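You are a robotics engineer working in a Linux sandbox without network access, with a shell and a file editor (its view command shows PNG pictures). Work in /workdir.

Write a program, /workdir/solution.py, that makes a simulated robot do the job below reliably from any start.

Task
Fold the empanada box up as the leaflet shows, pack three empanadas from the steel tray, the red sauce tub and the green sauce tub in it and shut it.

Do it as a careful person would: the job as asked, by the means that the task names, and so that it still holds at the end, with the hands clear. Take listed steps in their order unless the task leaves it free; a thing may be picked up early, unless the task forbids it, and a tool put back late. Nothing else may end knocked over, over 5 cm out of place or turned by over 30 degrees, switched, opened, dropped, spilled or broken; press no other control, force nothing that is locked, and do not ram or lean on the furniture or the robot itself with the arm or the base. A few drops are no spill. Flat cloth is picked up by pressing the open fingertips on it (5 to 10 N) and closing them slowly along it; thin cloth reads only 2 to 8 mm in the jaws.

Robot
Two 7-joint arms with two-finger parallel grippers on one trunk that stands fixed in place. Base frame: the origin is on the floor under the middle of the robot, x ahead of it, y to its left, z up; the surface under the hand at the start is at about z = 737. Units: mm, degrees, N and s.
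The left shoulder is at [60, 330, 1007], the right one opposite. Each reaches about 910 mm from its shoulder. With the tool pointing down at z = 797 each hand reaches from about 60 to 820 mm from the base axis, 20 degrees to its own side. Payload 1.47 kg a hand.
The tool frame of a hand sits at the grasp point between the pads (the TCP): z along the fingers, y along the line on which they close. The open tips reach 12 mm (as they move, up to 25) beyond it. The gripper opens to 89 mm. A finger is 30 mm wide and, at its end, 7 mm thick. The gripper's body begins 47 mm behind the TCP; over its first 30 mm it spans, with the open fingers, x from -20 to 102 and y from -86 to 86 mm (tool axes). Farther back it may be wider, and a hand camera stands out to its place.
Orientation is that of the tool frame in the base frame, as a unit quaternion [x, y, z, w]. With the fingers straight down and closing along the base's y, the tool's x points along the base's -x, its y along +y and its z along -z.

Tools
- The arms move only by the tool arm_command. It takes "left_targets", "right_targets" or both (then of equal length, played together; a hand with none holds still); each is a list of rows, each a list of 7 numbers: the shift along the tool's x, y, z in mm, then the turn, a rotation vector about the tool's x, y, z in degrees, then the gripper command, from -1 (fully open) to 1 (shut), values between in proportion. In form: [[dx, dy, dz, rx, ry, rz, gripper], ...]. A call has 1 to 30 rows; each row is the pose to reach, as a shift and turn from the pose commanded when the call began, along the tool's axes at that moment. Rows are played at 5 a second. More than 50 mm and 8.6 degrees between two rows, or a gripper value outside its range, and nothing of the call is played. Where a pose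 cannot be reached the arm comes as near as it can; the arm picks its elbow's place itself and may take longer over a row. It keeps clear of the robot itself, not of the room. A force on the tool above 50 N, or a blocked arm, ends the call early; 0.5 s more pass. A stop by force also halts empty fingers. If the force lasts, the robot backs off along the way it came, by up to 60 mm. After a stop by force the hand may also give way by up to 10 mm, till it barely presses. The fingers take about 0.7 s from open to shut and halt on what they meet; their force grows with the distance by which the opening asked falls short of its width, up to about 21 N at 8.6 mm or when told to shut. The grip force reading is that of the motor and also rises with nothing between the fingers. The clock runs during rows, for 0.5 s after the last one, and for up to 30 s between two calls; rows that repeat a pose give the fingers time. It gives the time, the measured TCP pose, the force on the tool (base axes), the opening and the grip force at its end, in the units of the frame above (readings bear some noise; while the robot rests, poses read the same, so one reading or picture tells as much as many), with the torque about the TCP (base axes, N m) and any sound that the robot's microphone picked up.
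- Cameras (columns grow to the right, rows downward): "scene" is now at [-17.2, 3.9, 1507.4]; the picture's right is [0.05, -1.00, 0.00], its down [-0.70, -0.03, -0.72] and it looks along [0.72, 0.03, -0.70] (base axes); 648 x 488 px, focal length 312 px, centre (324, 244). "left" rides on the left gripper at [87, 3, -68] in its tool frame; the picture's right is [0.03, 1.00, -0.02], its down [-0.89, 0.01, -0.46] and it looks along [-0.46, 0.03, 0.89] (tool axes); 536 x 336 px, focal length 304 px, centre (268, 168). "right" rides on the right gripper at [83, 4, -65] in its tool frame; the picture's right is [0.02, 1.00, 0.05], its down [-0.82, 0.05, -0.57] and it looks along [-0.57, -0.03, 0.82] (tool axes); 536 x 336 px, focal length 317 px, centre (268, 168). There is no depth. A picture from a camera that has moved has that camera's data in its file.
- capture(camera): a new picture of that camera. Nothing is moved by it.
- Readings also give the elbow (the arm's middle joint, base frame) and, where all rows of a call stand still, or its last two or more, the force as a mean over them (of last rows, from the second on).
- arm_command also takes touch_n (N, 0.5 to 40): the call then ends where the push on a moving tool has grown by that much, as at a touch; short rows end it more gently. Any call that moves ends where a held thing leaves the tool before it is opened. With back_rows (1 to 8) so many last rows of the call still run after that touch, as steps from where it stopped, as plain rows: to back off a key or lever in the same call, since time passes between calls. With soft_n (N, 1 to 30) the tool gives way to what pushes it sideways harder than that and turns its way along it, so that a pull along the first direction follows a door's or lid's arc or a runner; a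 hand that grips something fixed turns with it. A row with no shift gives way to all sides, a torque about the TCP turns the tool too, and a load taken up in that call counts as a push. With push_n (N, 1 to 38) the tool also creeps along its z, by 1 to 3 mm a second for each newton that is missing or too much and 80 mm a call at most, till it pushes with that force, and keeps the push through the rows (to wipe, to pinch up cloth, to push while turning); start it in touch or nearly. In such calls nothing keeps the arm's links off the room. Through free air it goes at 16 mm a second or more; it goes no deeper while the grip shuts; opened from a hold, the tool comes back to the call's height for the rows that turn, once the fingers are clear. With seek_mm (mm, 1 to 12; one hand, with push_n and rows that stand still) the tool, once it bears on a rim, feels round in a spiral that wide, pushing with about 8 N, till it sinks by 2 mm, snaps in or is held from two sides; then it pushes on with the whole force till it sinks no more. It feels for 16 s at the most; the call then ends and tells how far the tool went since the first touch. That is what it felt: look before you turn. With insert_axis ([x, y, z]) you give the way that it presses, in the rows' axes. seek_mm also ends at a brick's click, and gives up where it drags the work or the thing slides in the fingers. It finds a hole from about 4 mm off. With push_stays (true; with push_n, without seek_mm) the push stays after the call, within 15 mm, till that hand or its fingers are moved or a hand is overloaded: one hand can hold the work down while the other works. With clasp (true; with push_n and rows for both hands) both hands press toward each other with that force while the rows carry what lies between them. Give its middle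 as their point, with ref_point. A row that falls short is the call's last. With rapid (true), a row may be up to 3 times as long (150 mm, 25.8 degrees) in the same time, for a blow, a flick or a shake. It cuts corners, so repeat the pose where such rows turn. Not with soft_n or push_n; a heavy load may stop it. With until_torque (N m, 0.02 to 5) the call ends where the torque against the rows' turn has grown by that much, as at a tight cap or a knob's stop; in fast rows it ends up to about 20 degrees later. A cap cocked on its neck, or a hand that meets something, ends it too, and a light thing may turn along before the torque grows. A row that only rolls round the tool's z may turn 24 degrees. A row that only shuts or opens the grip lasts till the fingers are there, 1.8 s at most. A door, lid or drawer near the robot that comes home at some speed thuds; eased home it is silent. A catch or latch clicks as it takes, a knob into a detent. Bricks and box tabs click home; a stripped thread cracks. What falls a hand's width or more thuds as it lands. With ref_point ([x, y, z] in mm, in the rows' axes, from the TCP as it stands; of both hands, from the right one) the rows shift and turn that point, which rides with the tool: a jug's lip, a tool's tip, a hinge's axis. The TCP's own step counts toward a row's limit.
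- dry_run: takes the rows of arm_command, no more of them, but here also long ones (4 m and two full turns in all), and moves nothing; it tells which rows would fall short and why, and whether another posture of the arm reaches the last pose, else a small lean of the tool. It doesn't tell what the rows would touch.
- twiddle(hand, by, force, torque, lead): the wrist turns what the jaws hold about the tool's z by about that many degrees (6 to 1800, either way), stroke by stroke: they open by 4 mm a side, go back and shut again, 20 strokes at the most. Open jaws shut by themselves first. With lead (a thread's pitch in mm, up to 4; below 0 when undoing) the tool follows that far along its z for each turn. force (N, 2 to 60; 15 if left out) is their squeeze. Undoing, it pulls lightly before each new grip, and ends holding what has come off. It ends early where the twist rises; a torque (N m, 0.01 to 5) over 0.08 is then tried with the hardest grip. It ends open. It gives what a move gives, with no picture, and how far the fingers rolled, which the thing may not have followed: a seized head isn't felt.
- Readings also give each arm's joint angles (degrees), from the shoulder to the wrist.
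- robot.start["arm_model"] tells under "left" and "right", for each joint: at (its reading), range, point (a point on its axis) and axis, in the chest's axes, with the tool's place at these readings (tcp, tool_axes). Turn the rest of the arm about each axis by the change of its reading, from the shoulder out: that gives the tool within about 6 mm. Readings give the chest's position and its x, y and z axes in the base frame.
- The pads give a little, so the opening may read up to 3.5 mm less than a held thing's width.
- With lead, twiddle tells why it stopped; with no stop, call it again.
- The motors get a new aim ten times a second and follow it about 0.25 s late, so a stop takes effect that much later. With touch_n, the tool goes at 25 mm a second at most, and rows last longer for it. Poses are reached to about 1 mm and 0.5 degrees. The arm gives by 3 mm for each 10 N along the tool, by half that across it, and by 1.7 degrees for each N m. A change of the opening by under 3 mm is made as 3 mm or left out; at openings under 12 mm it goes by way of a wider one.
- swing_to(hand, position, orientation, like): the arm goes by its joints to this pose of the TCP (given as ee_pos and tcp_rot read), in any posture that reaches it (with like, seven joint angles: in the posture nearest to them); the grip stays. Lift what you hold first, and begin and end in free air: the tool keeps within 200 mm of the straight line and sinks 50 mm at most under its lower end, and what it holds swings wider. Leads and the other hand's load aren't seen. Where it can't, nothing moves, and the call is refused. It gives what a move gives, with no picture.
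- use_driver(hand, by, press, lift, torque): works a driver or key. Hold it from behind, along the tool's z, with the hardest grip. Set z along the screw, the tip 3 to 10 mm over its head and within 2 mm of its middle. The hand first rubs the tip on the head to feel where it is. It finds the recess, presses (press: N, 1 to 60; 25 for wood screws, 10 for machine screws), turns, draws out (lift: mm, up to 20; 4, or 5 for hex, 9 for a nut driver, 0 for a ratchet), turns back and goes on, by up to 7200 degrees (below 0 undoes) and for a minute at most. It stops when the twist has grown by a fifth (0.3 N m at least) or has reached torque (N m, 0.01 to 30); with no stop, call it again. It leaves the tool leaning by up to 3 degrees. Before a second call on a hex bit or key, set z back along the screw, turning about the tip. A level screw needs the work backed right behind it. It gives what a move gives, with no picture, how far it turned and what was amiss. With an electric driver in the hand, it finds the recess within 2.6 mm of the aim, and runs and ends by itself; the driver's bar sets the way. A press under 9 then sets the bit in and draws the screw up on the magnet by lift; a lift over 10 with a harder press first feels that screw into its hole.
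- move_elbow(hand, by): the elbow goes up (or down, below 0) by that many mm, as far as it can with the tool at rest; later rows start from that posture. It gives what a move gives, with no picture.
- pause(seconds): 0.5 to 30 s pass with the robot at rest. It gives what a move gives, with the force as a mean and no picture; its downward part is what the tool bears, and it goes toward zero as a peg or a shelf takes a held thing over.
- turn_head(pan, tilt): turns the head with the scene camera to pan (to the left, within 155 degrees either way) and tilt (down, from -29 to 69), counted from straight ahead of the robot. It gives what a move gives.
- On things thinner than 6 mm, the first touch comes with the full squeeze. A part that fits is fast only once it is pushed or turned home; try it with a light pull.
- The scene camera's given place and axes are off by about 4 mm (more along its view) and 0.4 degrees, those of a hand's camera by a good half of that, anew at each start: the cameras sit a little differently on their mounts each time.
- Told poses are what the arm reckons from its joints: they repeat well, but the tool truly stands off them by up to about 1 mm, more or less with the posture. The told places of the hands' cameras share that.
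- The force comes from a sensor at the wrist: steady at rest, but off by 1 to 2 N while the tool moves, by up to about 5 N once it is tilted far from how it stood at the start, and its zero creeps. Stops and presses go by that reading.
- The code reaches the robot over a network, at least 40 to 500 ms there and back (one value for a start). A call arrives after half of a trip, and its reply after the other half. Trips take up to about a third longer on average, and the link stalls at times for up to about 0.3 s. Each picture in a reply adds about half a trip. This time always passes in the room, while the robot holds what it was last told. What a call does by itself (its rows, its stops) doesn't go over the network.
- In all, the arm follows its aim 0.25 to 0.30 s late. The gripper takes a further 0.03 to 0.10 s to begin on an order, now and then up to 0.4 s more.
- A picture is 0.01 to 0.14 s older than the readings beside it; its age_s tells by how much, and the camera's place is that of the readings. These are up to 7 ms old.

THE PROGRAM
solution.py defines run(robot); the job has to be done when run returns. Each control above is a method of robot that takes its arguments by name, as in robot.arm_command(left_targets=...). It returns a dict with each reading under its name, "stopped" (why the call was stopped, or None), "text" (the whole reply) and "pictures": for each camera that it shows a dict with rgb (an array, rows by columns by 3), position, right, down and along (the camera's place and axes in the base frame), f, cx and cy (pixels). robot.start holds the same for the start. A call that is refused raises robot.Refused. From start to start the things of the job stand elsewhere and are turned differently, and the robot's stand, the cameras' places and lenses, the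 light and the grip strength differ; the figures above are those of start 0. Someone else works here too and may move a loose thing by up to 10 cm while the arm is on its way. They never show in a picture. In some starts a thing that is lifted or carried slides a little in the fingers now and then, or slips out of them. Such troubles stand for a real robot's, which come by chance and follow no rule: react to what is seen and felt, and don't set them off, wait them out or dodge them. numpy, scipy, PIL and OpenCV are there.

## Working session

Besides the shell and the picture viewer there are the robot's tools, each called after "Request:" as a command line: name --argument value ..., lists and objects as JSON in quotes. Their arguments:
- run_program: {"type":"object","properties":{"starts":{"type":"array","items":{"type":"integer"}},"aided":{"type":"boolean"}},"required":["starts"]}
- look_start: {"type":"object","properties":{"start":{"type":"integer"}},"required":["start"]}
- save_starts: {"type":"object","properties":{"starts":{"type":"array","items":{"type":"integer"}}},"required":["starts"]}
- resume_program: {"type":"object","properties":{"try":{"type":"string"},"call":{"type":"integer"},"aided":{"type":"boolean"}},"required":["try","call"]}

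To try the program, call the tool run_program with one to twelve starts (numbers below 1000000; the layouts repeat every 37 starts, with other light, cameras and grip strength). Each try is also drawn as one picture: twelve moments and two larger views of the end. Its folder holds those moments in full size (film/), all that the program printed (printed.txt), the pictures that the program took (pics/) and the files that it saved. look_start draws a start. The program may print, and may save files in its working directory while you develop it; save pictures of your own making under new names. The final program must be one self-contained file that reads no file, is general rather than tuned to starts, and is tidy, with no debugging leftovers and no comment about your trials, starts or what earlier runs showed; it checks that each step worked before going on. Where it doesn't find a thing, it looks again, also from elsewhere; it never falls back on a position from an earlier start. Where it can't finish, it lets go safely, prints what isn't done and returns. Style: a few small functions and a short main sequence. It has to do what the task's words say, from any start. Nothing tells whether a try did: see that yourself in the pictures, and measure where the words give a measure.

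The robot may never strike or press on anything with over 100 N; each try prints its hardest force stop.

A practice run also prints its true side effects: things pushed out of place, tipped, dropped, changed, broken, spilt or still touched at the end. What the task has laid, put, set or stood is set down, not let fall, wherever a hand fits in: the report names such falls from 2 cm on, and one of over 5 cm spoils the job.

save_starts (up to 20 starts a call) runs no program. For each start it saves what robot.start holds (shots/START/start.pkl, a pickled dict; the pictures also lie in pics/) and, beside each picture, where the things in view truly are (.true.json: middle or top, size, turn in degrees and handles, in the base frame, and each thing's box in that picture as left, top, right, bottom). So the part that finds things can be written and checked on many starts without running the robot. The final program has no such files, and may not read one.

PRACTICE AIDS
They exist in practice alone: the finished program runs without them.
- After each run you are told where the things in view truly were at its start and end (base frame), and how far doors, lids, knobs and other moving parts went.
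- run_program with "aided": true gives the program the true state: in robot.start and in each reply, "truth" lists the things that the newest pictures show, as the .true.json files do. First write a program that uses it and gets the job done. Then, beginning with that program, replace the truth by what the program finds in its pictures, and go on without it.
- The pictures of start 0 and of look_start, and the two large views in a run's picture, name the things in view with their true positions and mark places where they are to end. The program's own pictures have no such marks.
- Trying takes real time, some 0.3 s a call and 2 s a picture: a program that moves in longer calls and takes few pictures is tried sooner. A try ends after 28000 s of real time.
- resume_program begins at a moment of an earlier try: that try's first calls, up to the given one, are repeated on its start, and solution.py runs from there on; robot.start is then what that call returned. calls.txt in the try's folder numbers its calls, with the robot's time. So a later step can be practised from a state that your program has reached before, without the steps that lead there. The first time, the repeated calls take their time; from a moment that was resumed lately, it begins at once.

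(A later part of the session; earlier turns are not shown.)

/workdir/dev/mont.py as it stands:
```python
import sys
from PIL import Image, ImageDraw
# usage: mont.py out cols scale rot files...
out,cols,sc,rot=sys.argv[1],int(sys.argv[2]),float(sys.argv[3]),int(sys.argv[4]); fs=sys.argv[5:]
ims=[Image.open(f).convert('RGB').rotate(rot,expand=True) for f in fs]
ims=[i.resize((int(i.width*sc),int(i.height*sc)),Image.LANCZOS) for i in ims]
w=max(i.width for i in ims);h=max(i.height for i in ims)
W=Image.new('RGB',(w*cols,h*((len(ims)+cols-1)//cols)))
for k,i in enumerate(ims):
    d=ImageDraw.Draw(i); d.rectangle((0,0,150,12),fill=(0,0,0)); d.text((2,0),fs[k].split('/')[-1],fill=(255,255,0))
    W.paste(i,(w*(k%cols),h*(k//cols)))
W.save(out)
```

View /workdir/pics/a.png

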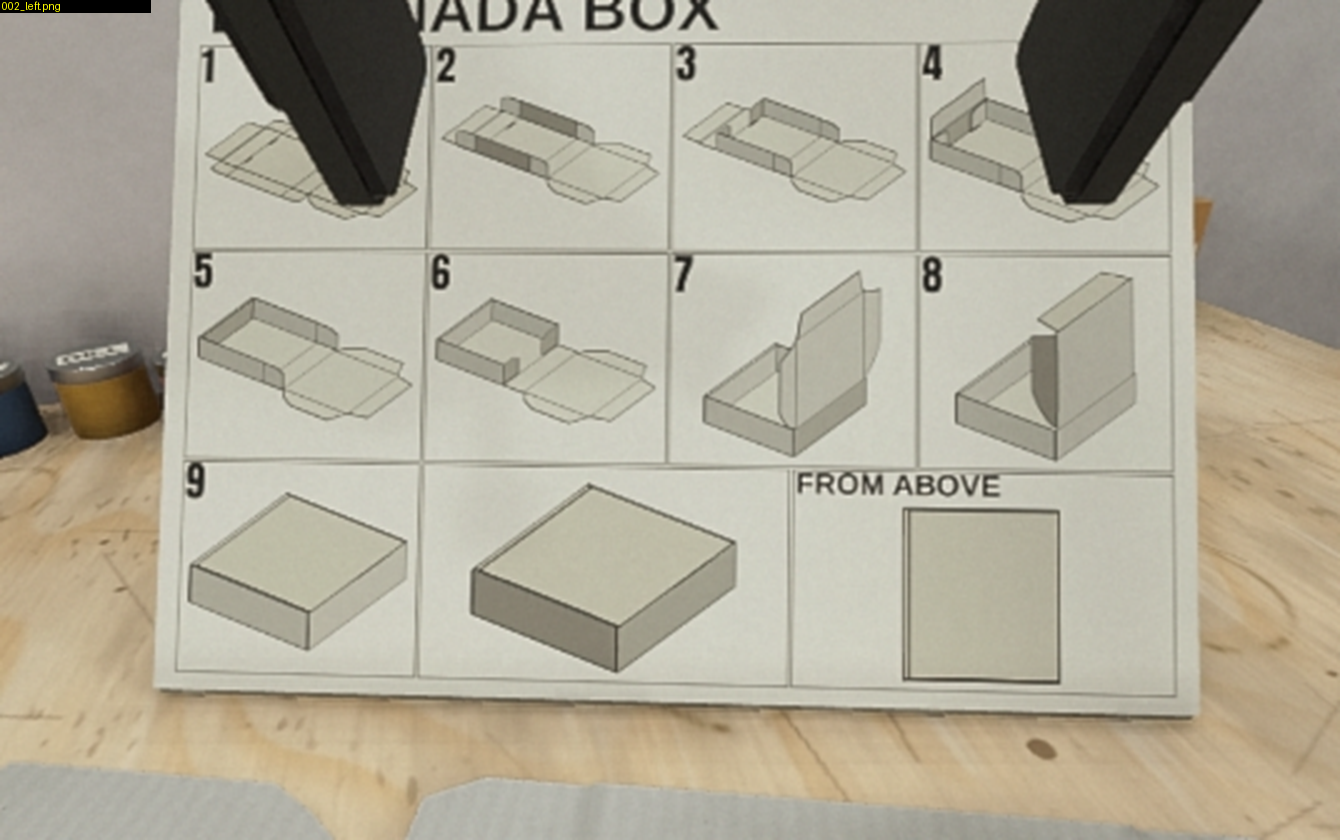

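View /workdir/pics/b.png

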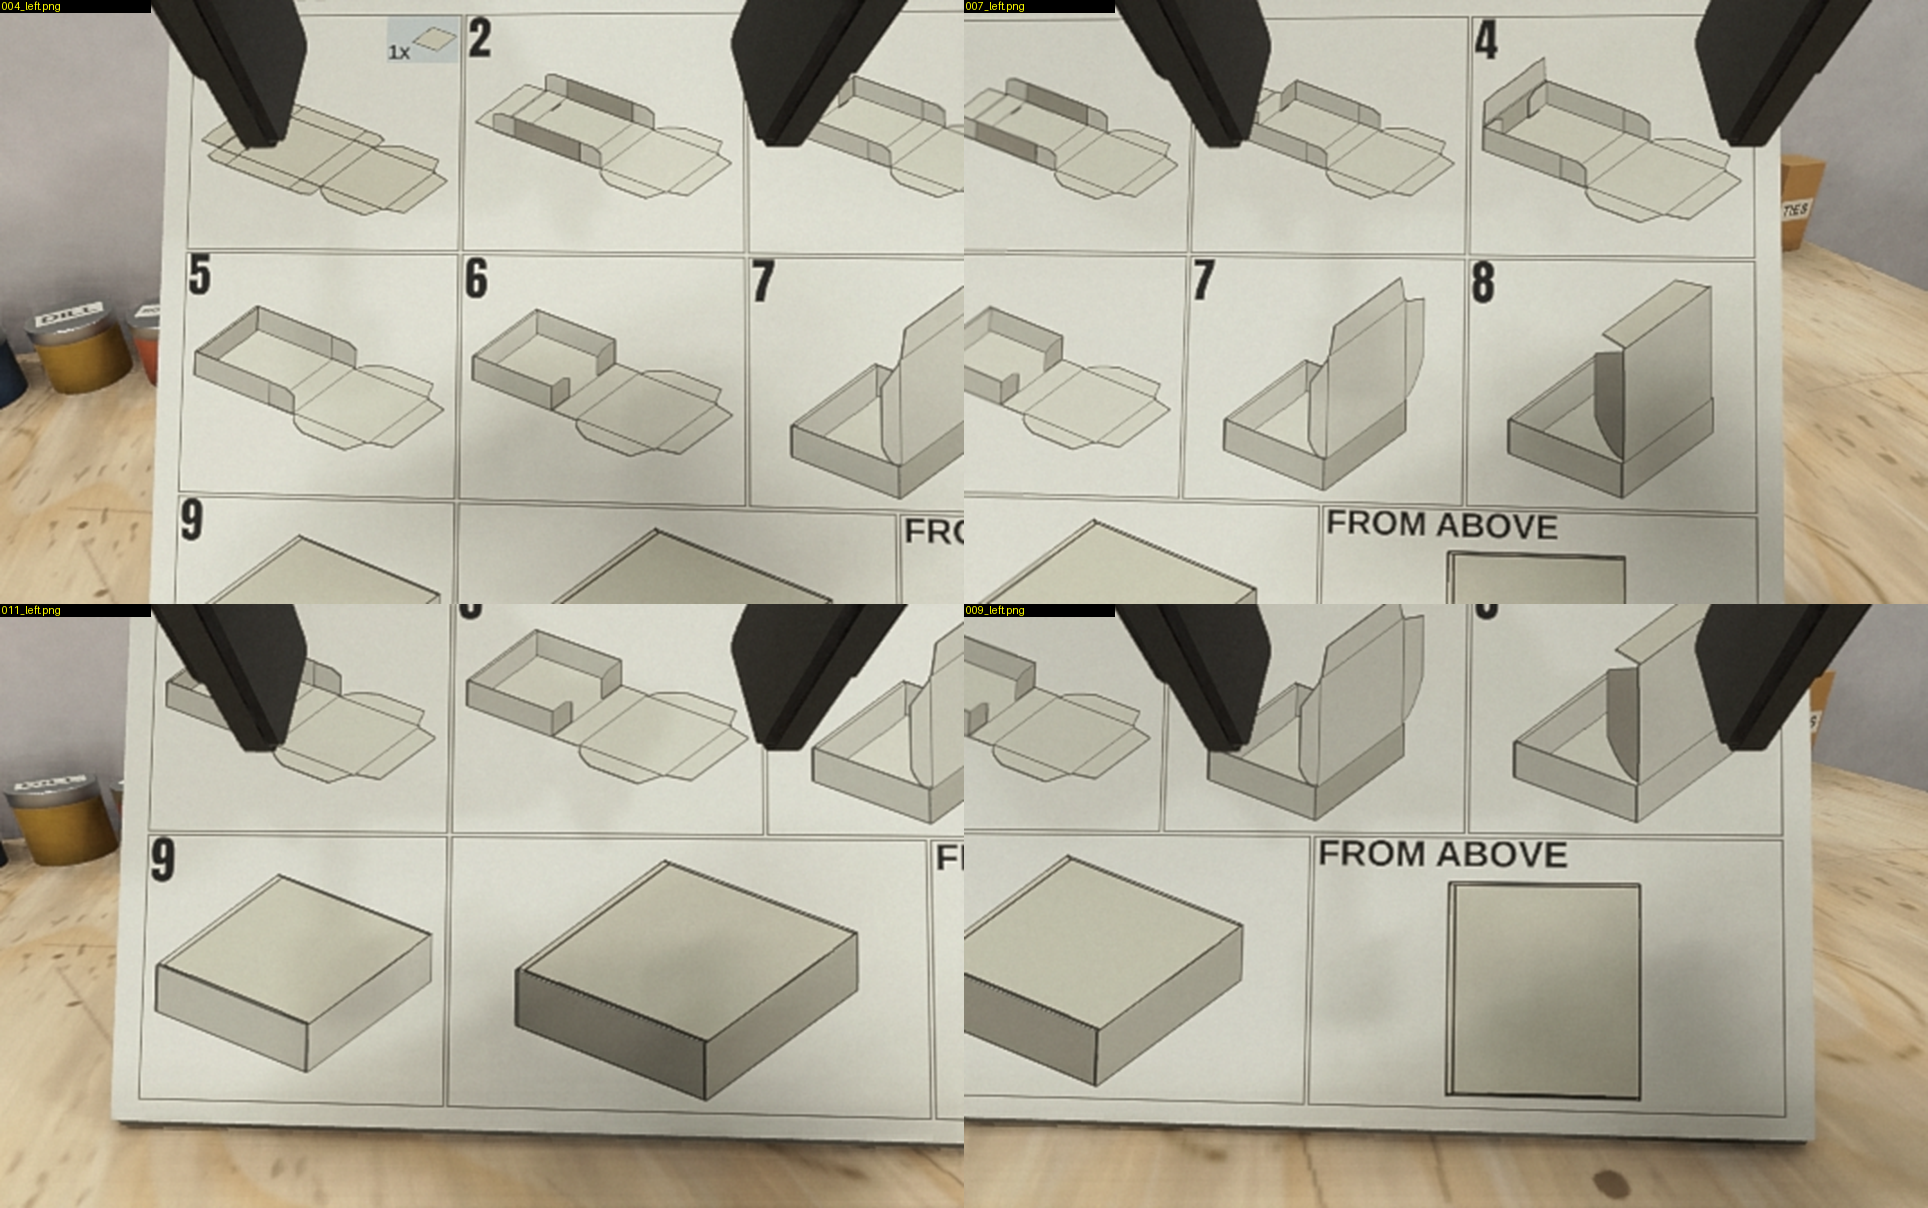

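View /workdir/pics/c.png

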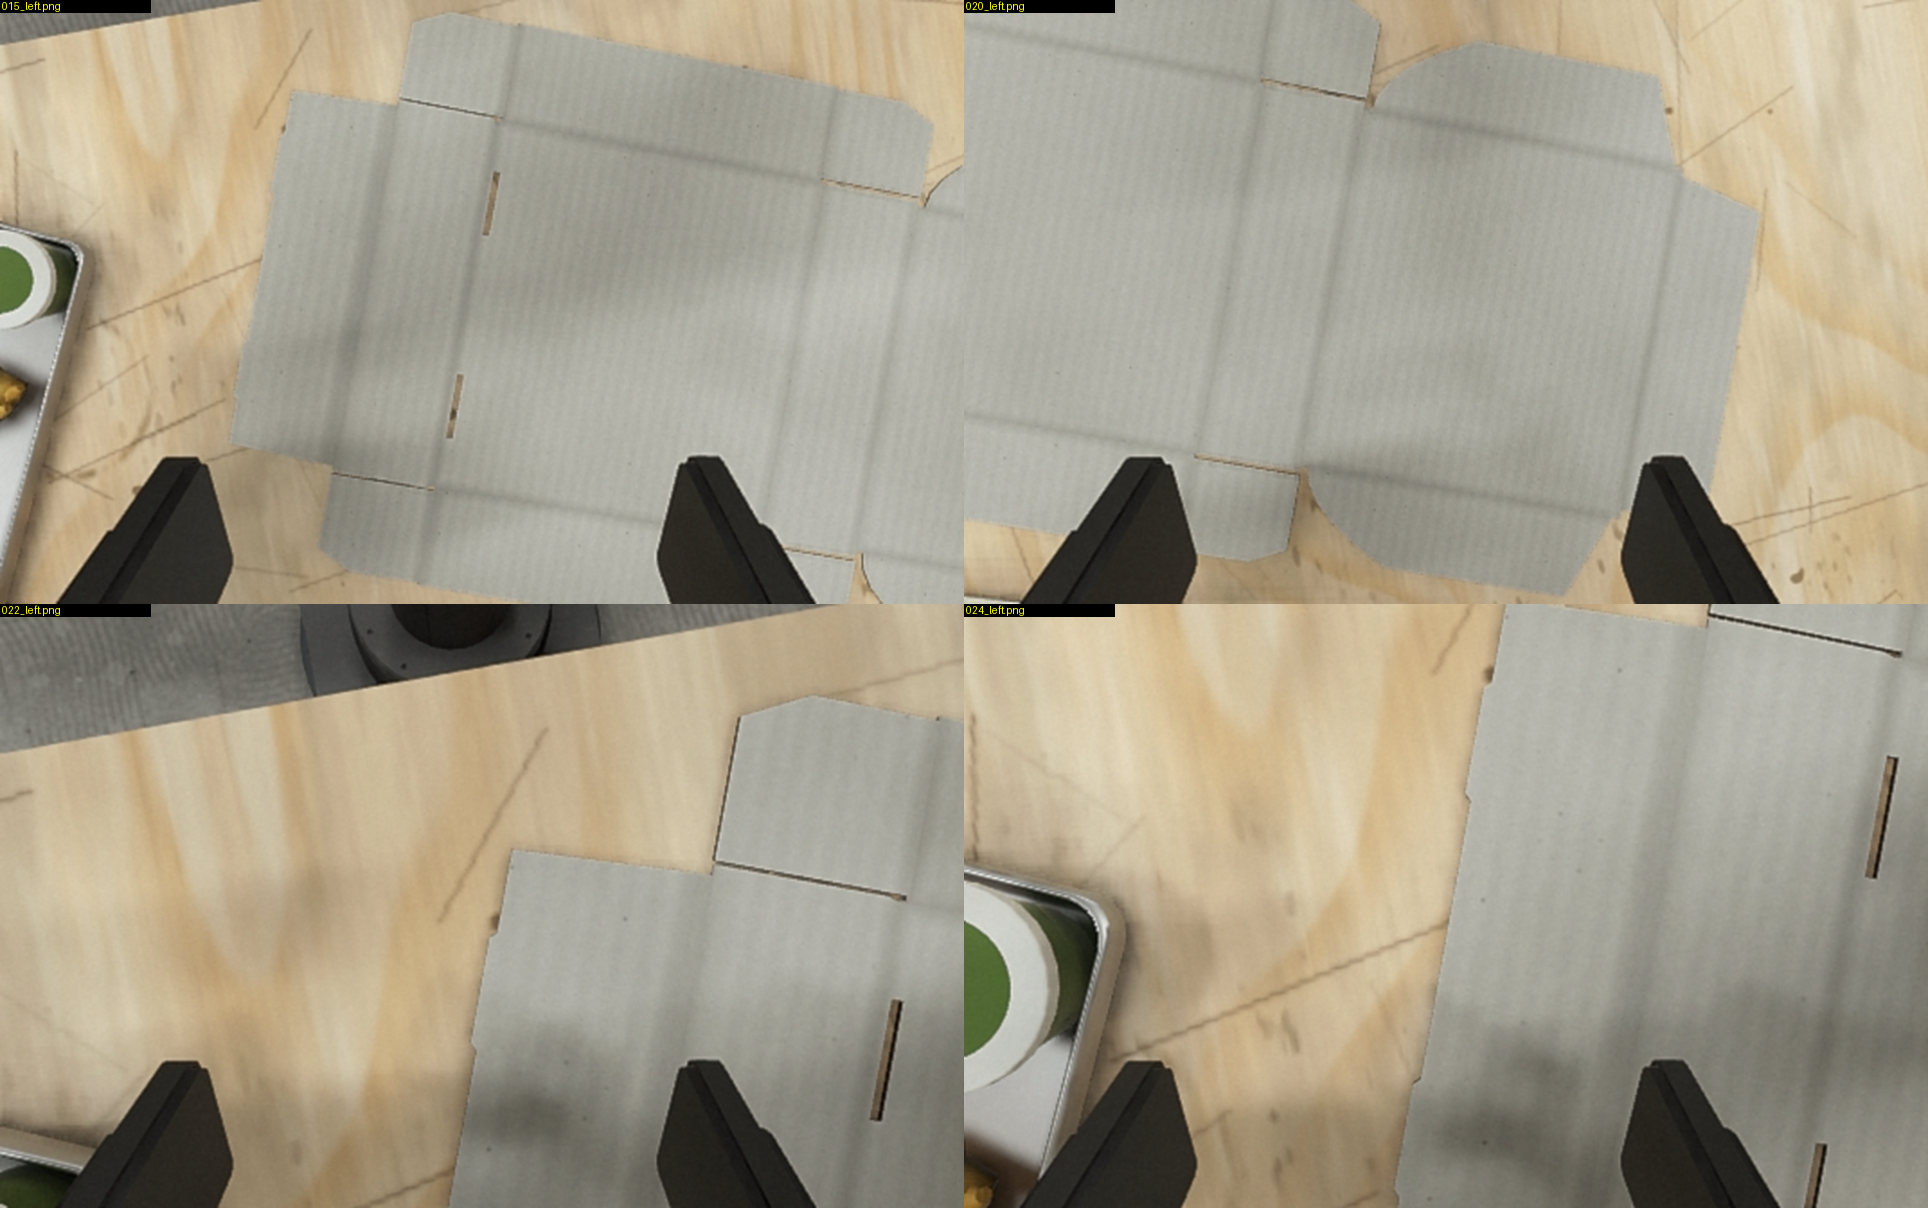

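```bash
cd /workdir; python3 -c "
import sys,numpy,scipy,cv2,PIL;print(sys.version,numpy.__version__,scipy.__version__,cv2.__version__)
import pkgutil;print([m.name for m in pkgutil.iter_modules() if 'site-packages' in str(getattr(m.module_finder,'path',''))or 'dist-packages' in str(getattr(m.module_finder,'path',''))])"; which gcc g++ cc
cat > dev/lib0.py <<'E'
import numpy as np, cv2, pickle, time
from scipy.spatial.transform import Rotation as Rot
np.set_printoptions(precision=1,suppress=True,linewidth=200)
UP=np.array([0,0,1.])
def V(*a): return np.array(a,float)
def unit(v):
    v=np.asarray(v,float); return v/np.linalg.norm(v)
def rot(axis,deg): return Rot.from_rotvec(unit(axis)*np.radians(deg)).as_matrix()
def frame(z, x):
    z=unit(z); x=np.asarray(x,float); x=unit(x-z*(x@z))
    return np.column_stack([x,np.cross(z,x),z])
def sind(a): return np.sin(np.radians(a))
def cosd(a): return np.cos(np.radians(a))
def reach(gap):
    return 12+np.sqrt(55**2-(35.465-(89-gap)/2)**2)-42.04

class Bot:
    def __init__(s, robot):
        s.r=robot; s.last=robot.start
        s.p={};s.R={};s.gap={}; s.truth={}; s.verbose=True
        for h in('left','right'):
            s.sync(h); s.gap[h]=min(s.last[h+'_finger_gap'],89)
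        s.take(robot.start)
    def take(s,r):
        if 'left_ee_pos' in r: s.last=r
        s.fresh=[]
        for t in r.get('truth',[]) or []:
            n=t['name'].replace('empanada box','').strip() or 'box'
            s.truth[n]=t; s.fresh.append(n)
        return r
    def ang(s):
        o=[]
        for n in sorted(s.fresh):
            t=s.truth[n]
            if 'now' in t: o.append('%s=%.0f'%(''.join(w[0] for w in n.split()),t['now']))
            if n=='box': o.insert(0,'box %s y%.0f t%s'%(t['centre'],t['yaw'],t['tilt']))
        return ' '.join(o)
    def meas(s,h):
        return np.array(s.last[h+'_ee_pos'],float),Rot.from_quat(s.last[h+'_tcp_rot']).as_matrix()
    def force(s,h): return np.array(s.last[h+'_wrist_force'],float)
    def sync(s,h):
        s.p[h],s.R[h]=s.meas(h)
    def shot(s,c):
        r=s.take(s.r.capture(camera=c)); print('shot',c,s.ang()); return r['pictures'][c]
    def report(s,hs,tag=''):
        for h in hs:
            p,R=s.meas(h)
            print('%.1f'%s.last['t'],tag,h[0],p,'err',p-s.p[h],Rot.from_matrix(R@s.R[h].T).as_rotvec(degrees=True),'F',s.force(h),'T',s.last[h+'_ft_torque'],'gap',s.last[h+'_finger_gap'],s.last[h+'_grip_force'],s.last['stopped'] or '',s.last.get('sound') or '',s.ang())
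    def pause(s,t=.5,h=('left',)):
        s.take(s.r.pause(seconds=t)); s.report(h,'pause')
    def path(s,h,pts,step=40,turn=8,**kw):
        rows=[];p0,R0,g0=s.p[h],s.R[h],s.gap[h]
        for p,R,g in pts:
            p=p0 if p is None else np.asarray(p,float);R=R0 if R is None else R;g=g0 if g is None else g
            rv=Rot.from_matrix(R0.T@R).as_rotvec(degrees=True)
            n=int(max(1,np.ceil(np.linalg.norm(p-p0)/step),np.ceil(np.linalg.norm(rv)/turn)))
            for k in range(1,n+1):
                rows.append((p0+(p-p0)*k/n,R0@Rot.from_rotvec(rv*k/n,degrees=True).as_matrix(),g0+(g-g0)*k/n))
            p0,R0,g0=p,R,g
        while rows:
            n=0
            while n<min(30,len(rows)) and Rot.from_matrix(s.R[h].T@rows[n][1]).magnitude()<2.9: n+=1
            part,rows=rows[:n],rows[n:]
            cmd=[[*map(float,s.R[h].T@(p-s.p[h])),*map(float,Rot.from_matrix(s.R[h].T@R).as_rotvec(degrees=True)),float(np.clip(1-2*g/89,-1,1))] for p,R,g in part]
            s.take(s.r.arm_command(**{h+'_targets':cmd},**kw))
            s.p[h],s.R[h],s.gap[h]=part[-1]
            if s.verbose: s.report([h])
            if s.last['stopped'] or 'push_n' in kw or 'soft_n' in kw or np.linalg.norm(s.meas(h)[0]-s.p[h])>15:
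                s.sync(h)
                if s.last['stopped']: break
        return s.last
    def go(s,h,p=None,R=None,g=None,**kw): return s.path(h,[(p,R,g)],**kw)
    def by(s,h,d,g=None,**kw): return s.go(h,s.p[h]+np.asarray(d,float),None,g,**kw)
    def box(s):
        t=s.truth['box']; return np.array(t['centre'],float),rot(UP,t['yaw']),t['size'][0],t['size'][1]

def ray(pic,u,v):
    return np.array(pic['along'])+np.array(pic['right'])*(u-pic['cx'])/pic['f']+np.array(pic['down'])*(v-pic['cy'])/pic['f']
def onz(pic,u,v,z):
    d=ray(pic,u,v); p=np.array(pic['position']); return p+d*(z-p[2])/d[2]
E
cat dev/lib0.py > solution.py; cat >> solution.py <<'E'
def run(robot):
    b=Bot(robot)
    c,B,W,D=b.box(); X,Y=B[:,0],B[:,1]
    # left hand seen by the right camera
    pic=robot.start['pictures']['right']
    cp=b.R['right'].T@(np.array(pic['position'])-b.p['right'])
    Rr=frame([0,sind(80),-cosd(80)],UP)
    b.go('right',[400,-250,950],frame(-UP,[0,1,0]))
    b.go('right',V(450,-90,1040)-Rr@cp,Rr)
    print(b.last['text']); print(b.last.keys())
    b.pause(.5,['right']); b.pause(1,['right'])
    al=Rr@(Rot.from_quat(robot.start['right_tcp_rot']).as_matrix().T@np.array(pic['along']))
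    zl=np.cross([1,0,0],al); zl=-zl if zl[2]>0 else zl
    b.go('left',[450,150,950],frame(-UP,[0,-1,0]))
    P=V(450,-90,1040)+al*230+zl*20
    pics=[]
    for xdir,gs in((-al,(89,40,0)),([1,0,0],(0,))):
        for g in gs:
            b.go('left',P,frame(zl,xdir),g); b.pause()
            pics.append((b.shot('right'),b.meas('left'),g))
    pickle.dump(pics,open('fingers.pkl','wb'))
    print(robot.dry_run(left_targets=[[0,0,10,0,0,0,1],[0,0,900,0,0,0,1]]))
    b.go('right',[400,-250,950],frame(-UP,[0,1,0]))
    R=frame(-UP,-Y)
    b.go('left',c+UP*120,R,0)
    b.shot('scene')
    for q in(c, c-X*(W/2+80)):
        b.go('left',q+UP*40,R,0); b.pause()
        b.by('left',[0,0,-25],step=2,touch_n=3); print(b.last['text']); b.pause()
        b.by('left',[0,0,-1]); b.by('left',[0,0,-1]); b.by('left',[0,0,-1]);b.by('left',[0,0,10]); b.pause()
E
```

```text
3.13.15 (main, Aug  5 2026, 12:25:43) [GCC 15.3.0] 2.3.5 1.16.1 4.12.0
['OpenGL', 'PIL', 'absl', 'etils', 'fsspec', 'glfw', 'importlib_resources', 'mujoco', 'numpy', 'scipy', 'typing_extensions', 'zipp']which: no gcc in (/usr/local/sbin:/usr/local/bin:/usr/sbin:/usr/bin:/sbin:/bin)
which: no g++ in (/usr/local/sbin:/usr/local/bin:/usr/sbin:/usr/bin:/sbin:/bin)
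which: no cc in (/usr/local/sbin:/usr/local/bin:/usr/sbin:/usr/bin:/sbin:/bin)
```

Request:
run_program --starts '[0]' --aided true

```text
start 0: the program ran to its end; ended at 54 s after 39 calls; force stops 0; side effects: none; picture: runs/003_start0/film.png
truly, at the start (base frame, mm): empanada box middle [548.0, 227.0, 738.0], turned -10.0 degrees; empanada middle [579.0, -161.0, 755.0], turned -111.0 degrees; empanada box inside top [548.0, 228.0, 739.0], turned -10.0 degrees; empanada middle [715.0, -198.0, 755.0], turned -110.0 degrees; empanada middle [636.0, -212.0, 755.0], turned -120.0 degrees; sauce tub middle [495.0, -203.0, 755.0], turned -88.0 degrees; sauce tub middle [521.0, -99.0, 755.0], turned -156.0 degrees; empanada box left side middle [416.0, 249.0, 738.0], turned to 0.0 degrees (shut 90.0, open 0.0); empanada box left front ear middle [396.0, 128.0, 738.0], turned to -0.0 degrees (shut 90.0, open 0.0); empanada box front wall middle [527.0, 104.0, 738.0], turned to -0.0 degrees (shut 90.0, open 0.0); empanada box wall top middle [522.0, 74.0, 738.0], turned to -0.0 degrees (shut 90.0, open 0.0); empanada box inner wall middle [516.0, 45.0, 738.0], turned to -0.0 degrees (shut 90.0, open 0.0); steel tray middle [615.0, -180.0, 743.0], turned -104.0 degrees; empanada box left back ear middle [437.0, 370.0, 738.0], turned to 0.0 degrees (shut 90.0, open 0.0); empanada box back wall middle [569.0, 349.0, 738.0], turned to -0.0 degrees (shut 90.0, open 0.0); empanada box right side middle [679.0, 204.0, 738.0], turned to 0.0 degrees (shut 90.0, open 0.0)
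truly, at the end (base frame, mm): empanada box middle [548.0, 227.0, 738.0], turned -10.0 degrees; empanada middle [579.0, -161.0, 755.0], turned -111.0 degrees; empanada box inside top [548.0, 228.0, 739.0], turned -10.0 degrees; empanada middle [715.0, -198.0, 755.0], turned -110.0 degrees; empanada middle [636.0, -212.0, 755.0], turned -120.0 degrees; sauce tub middle [495.0, -203.0, 755.0], turned -88.0 degrees; sauce tub middle [521.0, -99.0, 755.0], turned -156.0 degrees; empanada box left side middle [416.0, 249.0, 738.0], turned to 0.0 degrees (shut 90.0, open 0.0); empanada box left back ear middle [437.0, 370.0, 738.0], turned to 0.0 degrees (shut 90.0, open 0.0); empanada box left front ear middle [396.0, 128.0, 738.0], turned to 0.0 degrees (shut 90.0, open 0.0); empanada box back wall middle [569.0, 349.0, 738.0], turned to 0.0 degrees (shut 90.0, open 0.0); empanada box front wall middle [527.0, 104.0, 738.0], turned to 0.0 degrees (shut 90.0, open 0.0); empanada box wall top middle [522.0, 74.0, 738.0], turned to -0.0 degrees (shut 90.0, open 0.0); empanada box left lid wing middle [467.0, 493.0, 738.0], turned to 0.0 degrees (shut 90.0, open 0.0); empanada box inner wall middle [517.0, 45.0, 738.0], turned to -0.0 degrees (shut 90.0, open 0.0); empanada box lid middle [589.0, 468.0, 738.0], turned to -0.0 degrees (shut 90.0, open 0.0)
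truly, parts that move: empanada box left side turns from 90 (shut) to 0 (open) degrees: 0 at the start, 0 to 0 on the way, 0 at the end; empanada box left front ear turns from 90 (shut) to 0 (open) degrees: -0 at the start, -0 to -0 on the way, 0 at the end; empanada box front wall turns from 90 (shut) to 0 (open) degrees: -0 at the start, -0 to -0 on the way, 0 at the end; empanada box wall top turns from 90 (shut) to 0 (open) degrees: -0 at the start, -0 to -0 on the way, -0 at the end; empanada box inner wall turns from 90 (shut) to 0 (open) degrees: -0 at the start, -0 to -0 on the way, -0 at the end; empanada box left back ear turns from 90 (shut) to 0 (open) degrees: 0 at the start, 0 to 0 on the way, 0 at the end; empanada box back wall turns from 90 (shut) to 0 (open) degrees: -0 at the start, -0 to -0 on the way, 0 at the end; empanada box right side turns from 90 (shut) to 0 (open) degrees: 0 at the start, 0 to 0 on the way, 0 at the end
.9] [ 0.1 -0.2 -0.1] F [0.5 0.  0.2] T [0.0, 0.08, 0.0] gap 0.0 17.0 stopped in row 11 (left hand): the force on the tool changed by as much as was asked; the commanded pose now lies on the row's line, as far along as the tool got  box [548.0, 227.0, 738.0] y-10 t0 bw=0 fw=0 iw=-0 lbe=0 lfe=0 llw=0 ls=0 l=-0 wt=-0
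t: 47.9
left_ee_pos: [366.1, 258.8, 760.9]
left_tcp_rot: [-0.642, 0.767, 0.0, 0.002]
left_wrist_force: [0.5, 0.0, 0.2]
left_ft_torque: [0.0, 0.08, 0.0]
left_finger_gap: 0.0
left_grip_force: 17.0
left_joint angles: [116.5, 6.5, -99.4, 160.4, 17.3, 21.5, -99.2]
left_elbow: [95.0, 285.1, 1299.2]
right_ee_pos: [399.8, -249.6, 950.1]
right_tcp_rot: [0.708, 0.707, -0.001, -0.002]
right_wrist_force: [0.2, -0.1, 0.1]
right_ft_torque: [0.0, 0.04, 0.0]
right_finger_gap: 88.8
right_grip_force: 0.0
right_joint angles: [62.1, -31.5, -43.6, 140.8, -23.2, 65.2, -56.6]
right_elbow: [36.1, -454.0, 1276.8]
left joints allow a turn about the tool's z of: [80.0, -310.0]
chest position: [0.0, -0.1, 1006.9]
chest axes: [[1.0, 0.0, 0.0], [0.0, 1.0, 0.0], [0.0, 0.0, 1.0]]
head pan, tilt: [2.6, 44.2]
stopped in row 11 (left hand): the force on the tool changed by as much as was asked; the commanded pose now lies on the row's line, as far along as the tool got
49.0 pause l [365.9 258.7 760.9] err [-0.2 -0.1  0. ] [ 0.2 -0.   0. ] F [0.6 0.  0.5] T [-0.03, 0.06, 0.01] gap 0.0 17.3   box [548.0, 227.0, 738.0] y-10 t0 bw=0 fw=0 iw=-0 lbe=0 lfe=0 llw=0 ls=0 l=-0 wt=-0
49.9  l [366.1 258.8 760.8] err [0.  0.  0.9] [-0.1  0.1 -0.2] F [-2.9 -0.7  8.1] T [-0.15, 0.17, -0.02] gap 0.0 16.7   box [548.0, 227.0, 738.0] y-10 t0 bw=0 fw=0 iw=-0 lbe=0 lfe=0 llw=0 ls=0 l=-0 wt=-0
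50.8  l [366.2 258.8 760.7] err [0.1 0.  1.8] [-0.1  0.5 -0.2] F [-8.1 -0.2 18.5] T [-0.09, 0.26, -0.09] gap 0.0 17.2   box [548.0, 227.0, 738.0] y-10 t0 bw=0 fw=0 iw=-0 lbe=0 lfe=0 llw=0 ls=0 l=-0 wt=-0
51.7  l [366.3 258.7 760.7] err [ 0.2 -0.1  2.8] [-0.1  0.7 -0.2] F [-14.    1.2  32.3] T [-0.16, 0.4, 0.01] gap 0.0 17.3   box [548.0, 227.0, 738.0] y-10 t0 bw=0 fw=0 iw=-0 lbe=0 lfe=0 llw=0 ls=0 l=-0 wt=-0
52.6  l [365.5 260.  767.6] err [-0.6  1.2 -0.3] [0.  0.2 0. ] F [ 0.3 -0.2  0. ] T [0.02, 0.06, -0.01] gap 0.0 17.3   box [548.0, 227.0, 738.0] y-10 t0 bw=0 fw=0 iw=-0 lbe=0 lfe=0 llw=0 ls=0 l=-0 wt=-0
53.7 pause l [365.8 259.9 767.7] err [-0.3  1.1 -0.2] [0.1 0.1 0. ] F [ 0.3 -0.2  0. ] T [0.01, 0.06, -0.01] gap 0.0 16.9   box [548.0, 227.0, 738.0] y-10 t0 bw=0 fw=0 iw=-0 lbe=0 lfe=0 llw=0 ls=0 l=-0 wt=-0
```

```bash
cd /workdir; grep -v "^left_\|^right_\|^chest\|^head" runs/003_start0/printed.txt | sed 's/box \[548.*//' | cut -c1-600 | head -70; ls runs/003_start0/pics; python3 dev/mont.py pics/a.png 2 1.8 0 $(ls runs/003_start0/pics/*right.png | tail -n +2)
```

```text
3.1  r [ 400.5 -250.3  950.3] err [ 0.5 -0.3  0.3] [-0.2  0.2 -0.2] F [ 0.  -0.1 -0.1] T [0.01, 0.01, 0.01] gap 88.8 0.1   
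5.8  r [447.1 -39.  948. ] err [0.4 0.3 0.5] [0.1 0.1 0.1] F [ 0.2 -0.4  0.3] T [-0.03, 0.0, 0.01] gap 88.8 0.0   
t: 5.8
right joints allow a turn about the tool's z of: [320.0, -130.0]
dict_keys(['stopped', 'text', 't', 'left_ee_pos', 'left_tcp_rot', 'left_wrist_force', 'left_ft_torque', 'left_finger_gap', 'left_grip_force', 'left_joint angles', 'left_elbow', 'right_ee_pos', 'right_tcp_rot', 'right_wrist_force', 'right_ft_torque', 'right_finger_gap', 'right_grip_force', 'right_joint angles', 'right_elbow', "right joints allow a turn about the tool's z of", 'chest position', 'chest axes', 'head pan, tilt', 'truth', 'pictures'])
6.9 pause r [446.6 -39.  948. ] err [-0.1  0.3  0.5] [ 0.1 -0.1 -0.2] F [-0.1 -0.3  0.3] T [-0.04, 0.0, -0.01] gap 88.8 0.0   
8.5 pause r [446.7 -39.  948. ] err [-0.   0.3  0.5] [ 0.1 -0.1 -0.2] F [ 0.  -0.5  0.2] T [-0.02, 0.0, 0.0] gap 88.8 0.1   
11.6  l [449.5 150.8 949.8] err [-0.5  0.8 -0.2] [ 0.2 -0.   0. ] F [ 0.1 -0.2  0.2] T [0.03, 0.03, 0.0] gap 88.8 0.1   
13.5  l [444.2  59.8 864. ] err [ 0.   0.4 -0.1] [-0.2 -0.1 -0.1] F [-0.1  0.8 -0.7] T [-0.12, -0.03, -0.01] gap 88.8 0.0   
14.6 pause l [444.  60. 864.] err [-0.2  0.6 -0.1] [-0.2 -0.1 -0.1] F [ 0.2  0.8 -0.5] T [-0.11, 0.0, -0.04] gap 88.8 0.1   
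shot right 
16.1  l [444.1  59.9 864. ] err [-0.1  0.5 -0.1] [-0.2 -0.1 -0.1] F [ 0.2  0.5 -0.6] T [-0.09, 0.0, -0.04] gap 39.5 0.1   
17.2 pause l [444.1  59.9 864. ] err [-0.1  0.5 -0.1] [-0.2 -0.1 -0.1] F [ 0.2  0.8 -0.5] T [-0.1, 0.01, -0.05] gap 39.5 0.1   
shot right 
18.7  l [444.   59.9 864. ] err [-0.2  0.5 -0.1] [-0.2 -0.1 -0.1] F [ 0.3  0.6 -0.3] T [-0.08, 0.01, -0.05] gap 0.0 16.6   
19.9 pause l [444.   59.9 864. ] err [-0.2  0.5 -0.1] [-0.2 -0.1 -0.1] F [ 0.   0.9 -0.5] T [-0.13, -0.02, -0.02] gap 0.0 16.7   
shot right 
23.1  l [443.8  59.9 864. ] err [-0.4  0.5 -0.1] [-0.1  0.2  0.2] F [0.3 0.7 0. ] T [-0.06, 0.0, -0.05] gap 0.0 17.2   
24.3 pause l [443.9  60.  864.1] err [-0.3  0.6  0. ] [-0.1  0.1 -0. ] F [ 0.1  0.9 -0.1] T [-0.1, -0.01, -0.03] gap 0.0 16.5   
shot right 
{'stopped': None, 'text': 'left hand would fall short: row 2 (row 2: the arm is stretched; short by 382.0 mm and 0.0 degrees; no clear posture reaches the last pose from here)', 'left hand would fall short': 'row 2 (row 2: the arm is stretched; short by 382.0 mm and 0.0 degrees; no clear posture reaches the last pose from here)', 'truth': [{'name': 'empanada box', 'centre': [548.0, 227.0, 738.0], 'size': [210.0, 191.0, 2.0], 'yaw': -10.0, 'tilt': 0, 'foot_top_z': [737.0, 739.0]}, {'name': 'empanada', 'centre': [579.0, -161.0, 755.0], 'size': [107.0, 56.0, 29.0], 'yaw': -111.0, 'tilt': 0, 'foot
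27.3  r [ 399.8 -250.   949.6] err [-0.2  0.  -0.4] [-0.   0.2 -0.2] F [ 0.  -0.1  0.1] T [-0.01, 0.02, -0.01] gap 88.8 0.0   
30.8  l [548.2 227.8 858.3] err [0.2 0.8 0.3] [-0.2  0.1 -0.1] F [-0.2 -0.1  0.4] T [0.01, -0.02, -0.01] gap 0.0 16.5   
shot scene 
32.2  l [547.4 227.8 777.8] err [-0.6  0.8 -0.2] [-0.1  0.1  0. ] F [-0.1 -0.1  0.1] T [0.0, -0.01, 0.0] gap 0.0 17.0   
33.4 pause l [547.5 227.8 778.1] err [-0.5  0.8  0.1] [-0.2  0.   0. ] F [0.1 0.1 0.1] T [-0.02, 0.04, 0.0] gap 0.0 17.2   
36.0  l [548.2 227.  763.2] err [ 0.2  0.  10.2] [-0.2  0.   0. ] F [-0.1  0.   0.4] T [0.02, -0.01, 0.0] gap 0.0 15.0 stopped in row 10 (left hand): the force on the tool changed by as much as was asked; the commanded pose now lies on the row's line, as far along as the tool got  
t: 36.0
left joints allow a turn about the tool's z of: [130.0, -310.0]
stopped in row 10 (left hand): the force on the tool changed by as much as was asked; the commanded pose now lies on the row's line, as far along as the tool got
37.1 pause l [548.2 226.9 763.2] err [ 0.  -0.1  0. ] [0. 0. 0.] F [-0.1 -0.3  0.1] T [0.05, 0.0, 0.01] gap 0.0 15.0   
38.0  l [548.2 226.9 763.1] err [ 0.  -0.1  0.9] [0. 0. 0.] F [-0.8 -0.1  2.5] T [0.04, 0.04, 0.02] gap 0.0 14.9   
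38.9  l [548.2 226.9 763. ] err [ 0.  -0.1  1.8] [ 0.1  0.1 -0. ] F [-1.8  0.1  5. ] T [0.03, 0.07, 0.0] gap 0.0 15.2   
39.8  l [548.2 226.9 763. ] err [ 0.  -0.1  2.8] [ 0.1  0.1 -0. ] F [-2.8 -0.2  7.2] T [0.09, 0.09, 0.01] gap 0.0 14.7   
40.7  l [547.8 226.5 770. ] err [-0.4 -0.5 -0.2] [ 0.1  0.1 -0. ] F [ 0.4 -0.1 -0.2] T [0.01, 0.08, -0.01] gap 0.0 17.2   
41.8 pause l [548.1 226.5 770.1] err [-0.1 -0.5 -0.1] [0. 0. 0.] F [ 0.3 -0.1 -0.1] T [0.0, 0.07, -0.01] gap 0.0 16.6   
43.9  l [365.3 259.6 777.8] err [-0.5  0.5 -0.2] [ 0.3 -0.2 -0.1] F [ 0.  -0.2  0.3] T [0.03, 0.01, 0.0] gap 0.0 17.3   
45.0 pause l [365.8 259.4 778. ] err [-0.   0.3  0. ] [ 0.3 -0.2 -0.1] F [ 0.  -0.4  0.1] T [0.05, 0.0, 0.0] gap 0.0 17.3   
47.9  l [366.1 258.8 760.9] err [ 0.3 -0.3  7.9] [ 0.1 -0.2 -0.1] F [0.5 0.  0.2] T [0.0, 0.08, 0.0] gap 0.0 17.0 stopped in row 11 (left hand): the force on the tool changed by as much as was asked; the commanded pose now lies on the row's line, as far along as the tool got  
t: 47.9
left joints allow a turn about the tool's z of: [80.0, -310.0]
stopped in row 11 (left hand): the force on the tool changed by as much as was asked; the commanded pose now lies on the row's line, as far along as the tool got
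49.0 pause l [365.9 258.7 760.9] err [-0.2 -0.1  0. ] [ 0.2 -0.   0. ] F [0.6 0.  0.5] T [-0.03, 0.06, 0.01] gap 0.0 17.3   
49.9  l [366.1 258.8 760.8] err [0.  0.  0.9] [-0.1  0.1 -0.2] F [-2.9 -0.7  8.1] T [-0.15, 0.17, -0.02] gap 0.0 16.7   
50.8  l [366.2 258.8 760.7] err [0.1 0.  1.8] [-0.1  0.5 -0.2] F [-8.1 -0.2 18.5] T [-0.09, 0.26, -0.09] gap 0.0 17.2   
51.7  l [366.3 258.7 760.7] err [ 0.2 -0.1  2.8] [-0.1  0.7 -0.2] F [-14.    1.2  32.3] T [-0.16, 0.4, 0.01] gap 0.0 17.3   
52.6  l [365.5 260.  767.6] err [-0.6  1.2 -0.3] [0.  0.2 0. ] F [ 0.3 -0.2  0. ] T [0.02, 0.06, -0.01] gap 0.0 17.3   
53.7 pause l [365.8 259.9 767.7] err [-0.3  1.1 -0.2] [0.1 0.1 0. ] F [ 0.3 -0.2  0. ] T [0.01, 0.06, -0.01] gap 0.0 16.9   
000_left.json
000_left.png
000_right.json
000_right.png
000_scene.json
000_scene.png
010_right.json
010_right.png
014_right.json
014_right.png
017_right.json
017_right.png
021_right.json
021_right.png
026_scene.json
026_scene.png
```

View /workdir/pics/a.png

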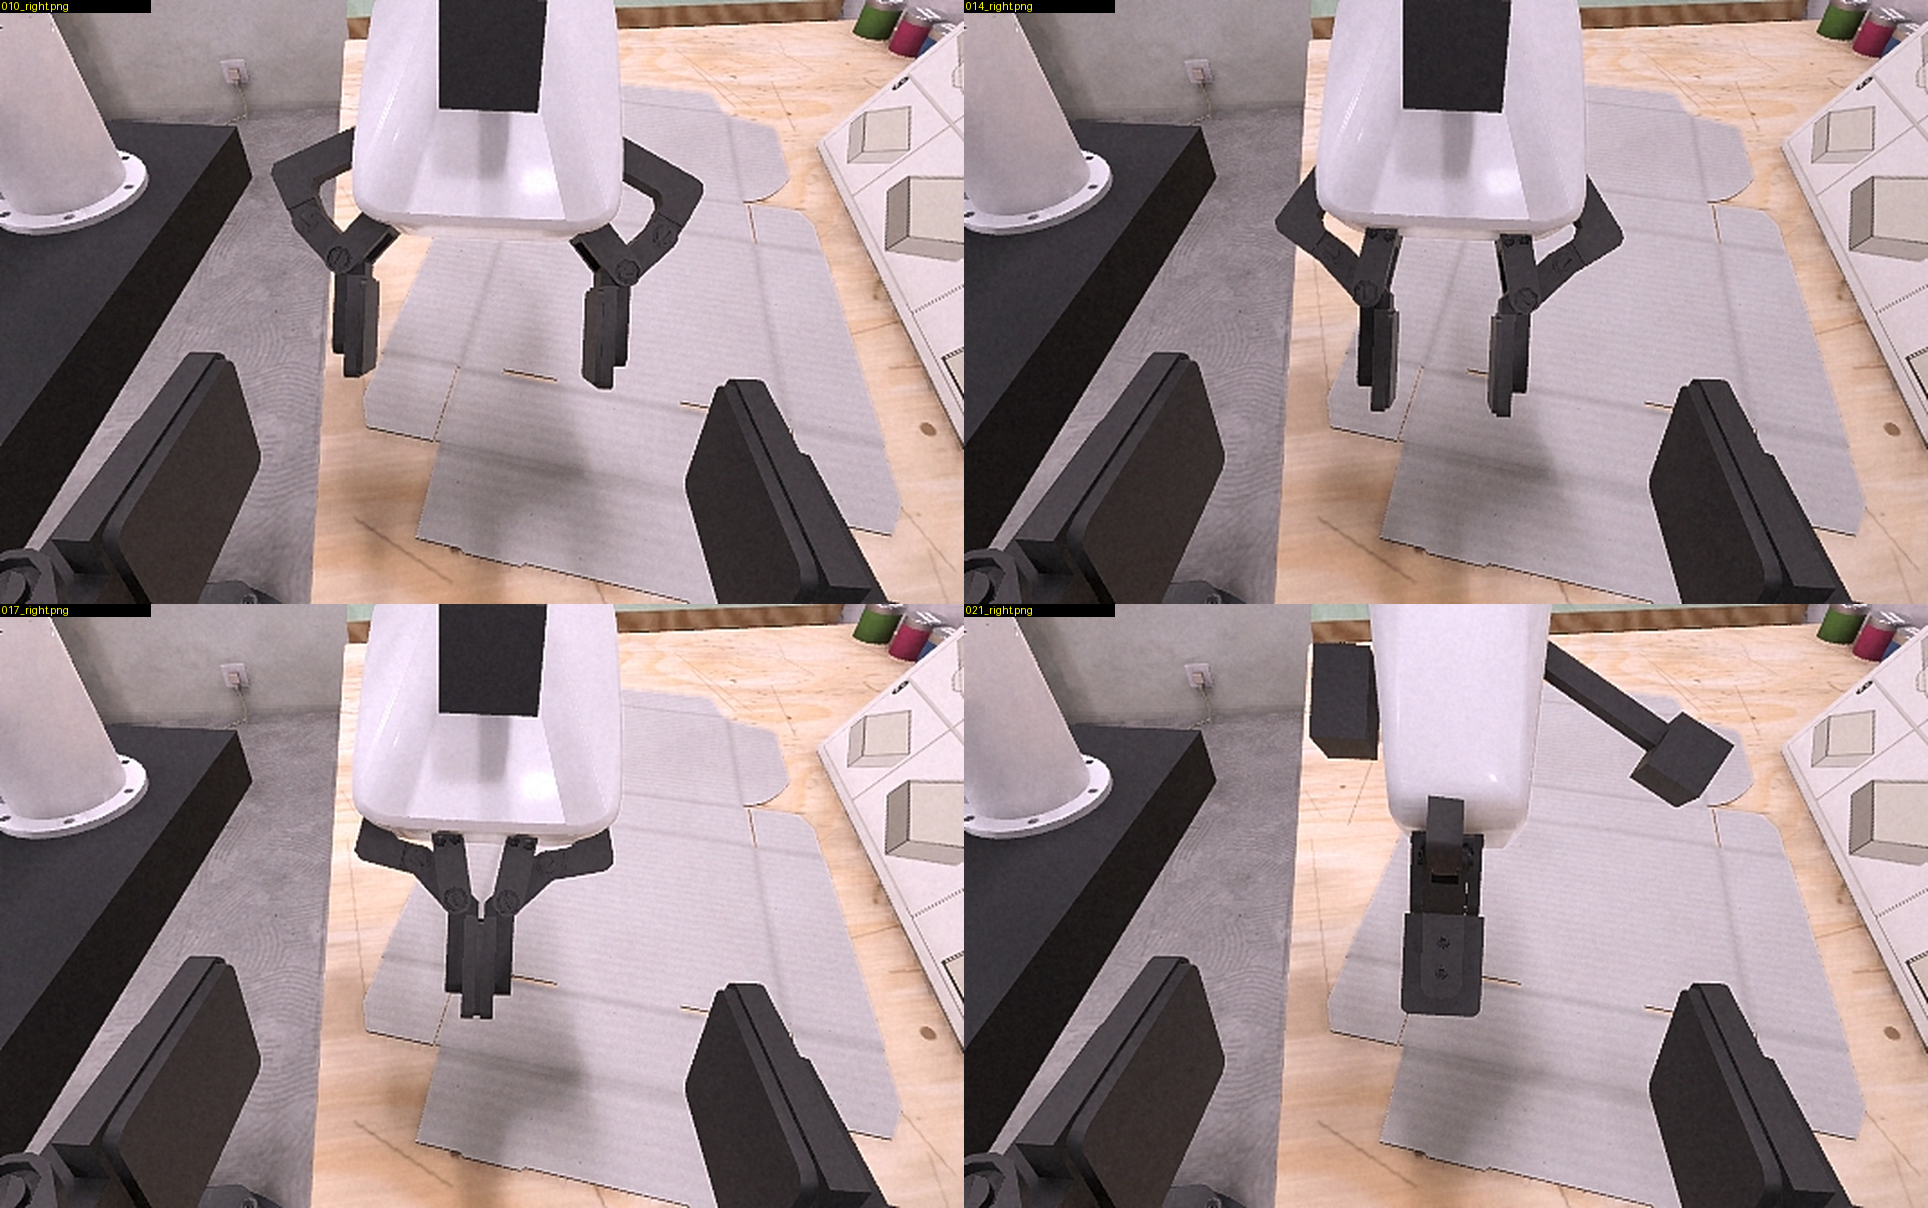

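```bash
cd /workdir; cat dev/lib0.py > solution.py; cat >> solution.py <<'E'
def run(robot):
    b=Bot(robot)
    c,B,W,D=b.box(); X,Y=B[:,0],B[:,1]; zt=737; c[2]=zt
    H=56
    Rr=frame(Y*sind(30)-UP*cosd(30),Y)
    tip=c-Y*40+X*30+UP*2.3
    b.go('left',[400,350,900],frame(-UP,-Y),60)
    b.go('right',[450,-200,950],frame(-UP,[0,1,0]),0)
    b.go('right',tip-Rr[:,2]*24+UP*40,Rr)
    b.by('right',[0,0,-45],step=4,touch_n=3)
    b.by('right',[0,0,-5])
    # left: one finger's outer face against the edge
    R=frame(-UP,-Y); g=0
    edge=c-X*(W/2+H)+Y*20
    b.go('left',edge-X*20+UP*40,R,g)
    b.shot('scene')
    b.by('left',[0,0,-25],step=3,touch_n=2)
    b.by('left',X*25,step=1.5,touch_n=3)
    p0=b.p['left'].copy(); print('edge at',(p0-c)@X)
    b.by('left',X*1)
    p0=b.p['left'].copy()
    for a in(3,6,10,15,20,30,45):
        b.go('left',p0+X*H*(1-cosd(a))+UP*H*sind(a)+X*a*.1,step=2)
    b.shot('right');b.shot('scene')
    b.by('left',-X*50,step=10); b.pause(1)
    b.shot('right')
E
```

```text
(no output)
```

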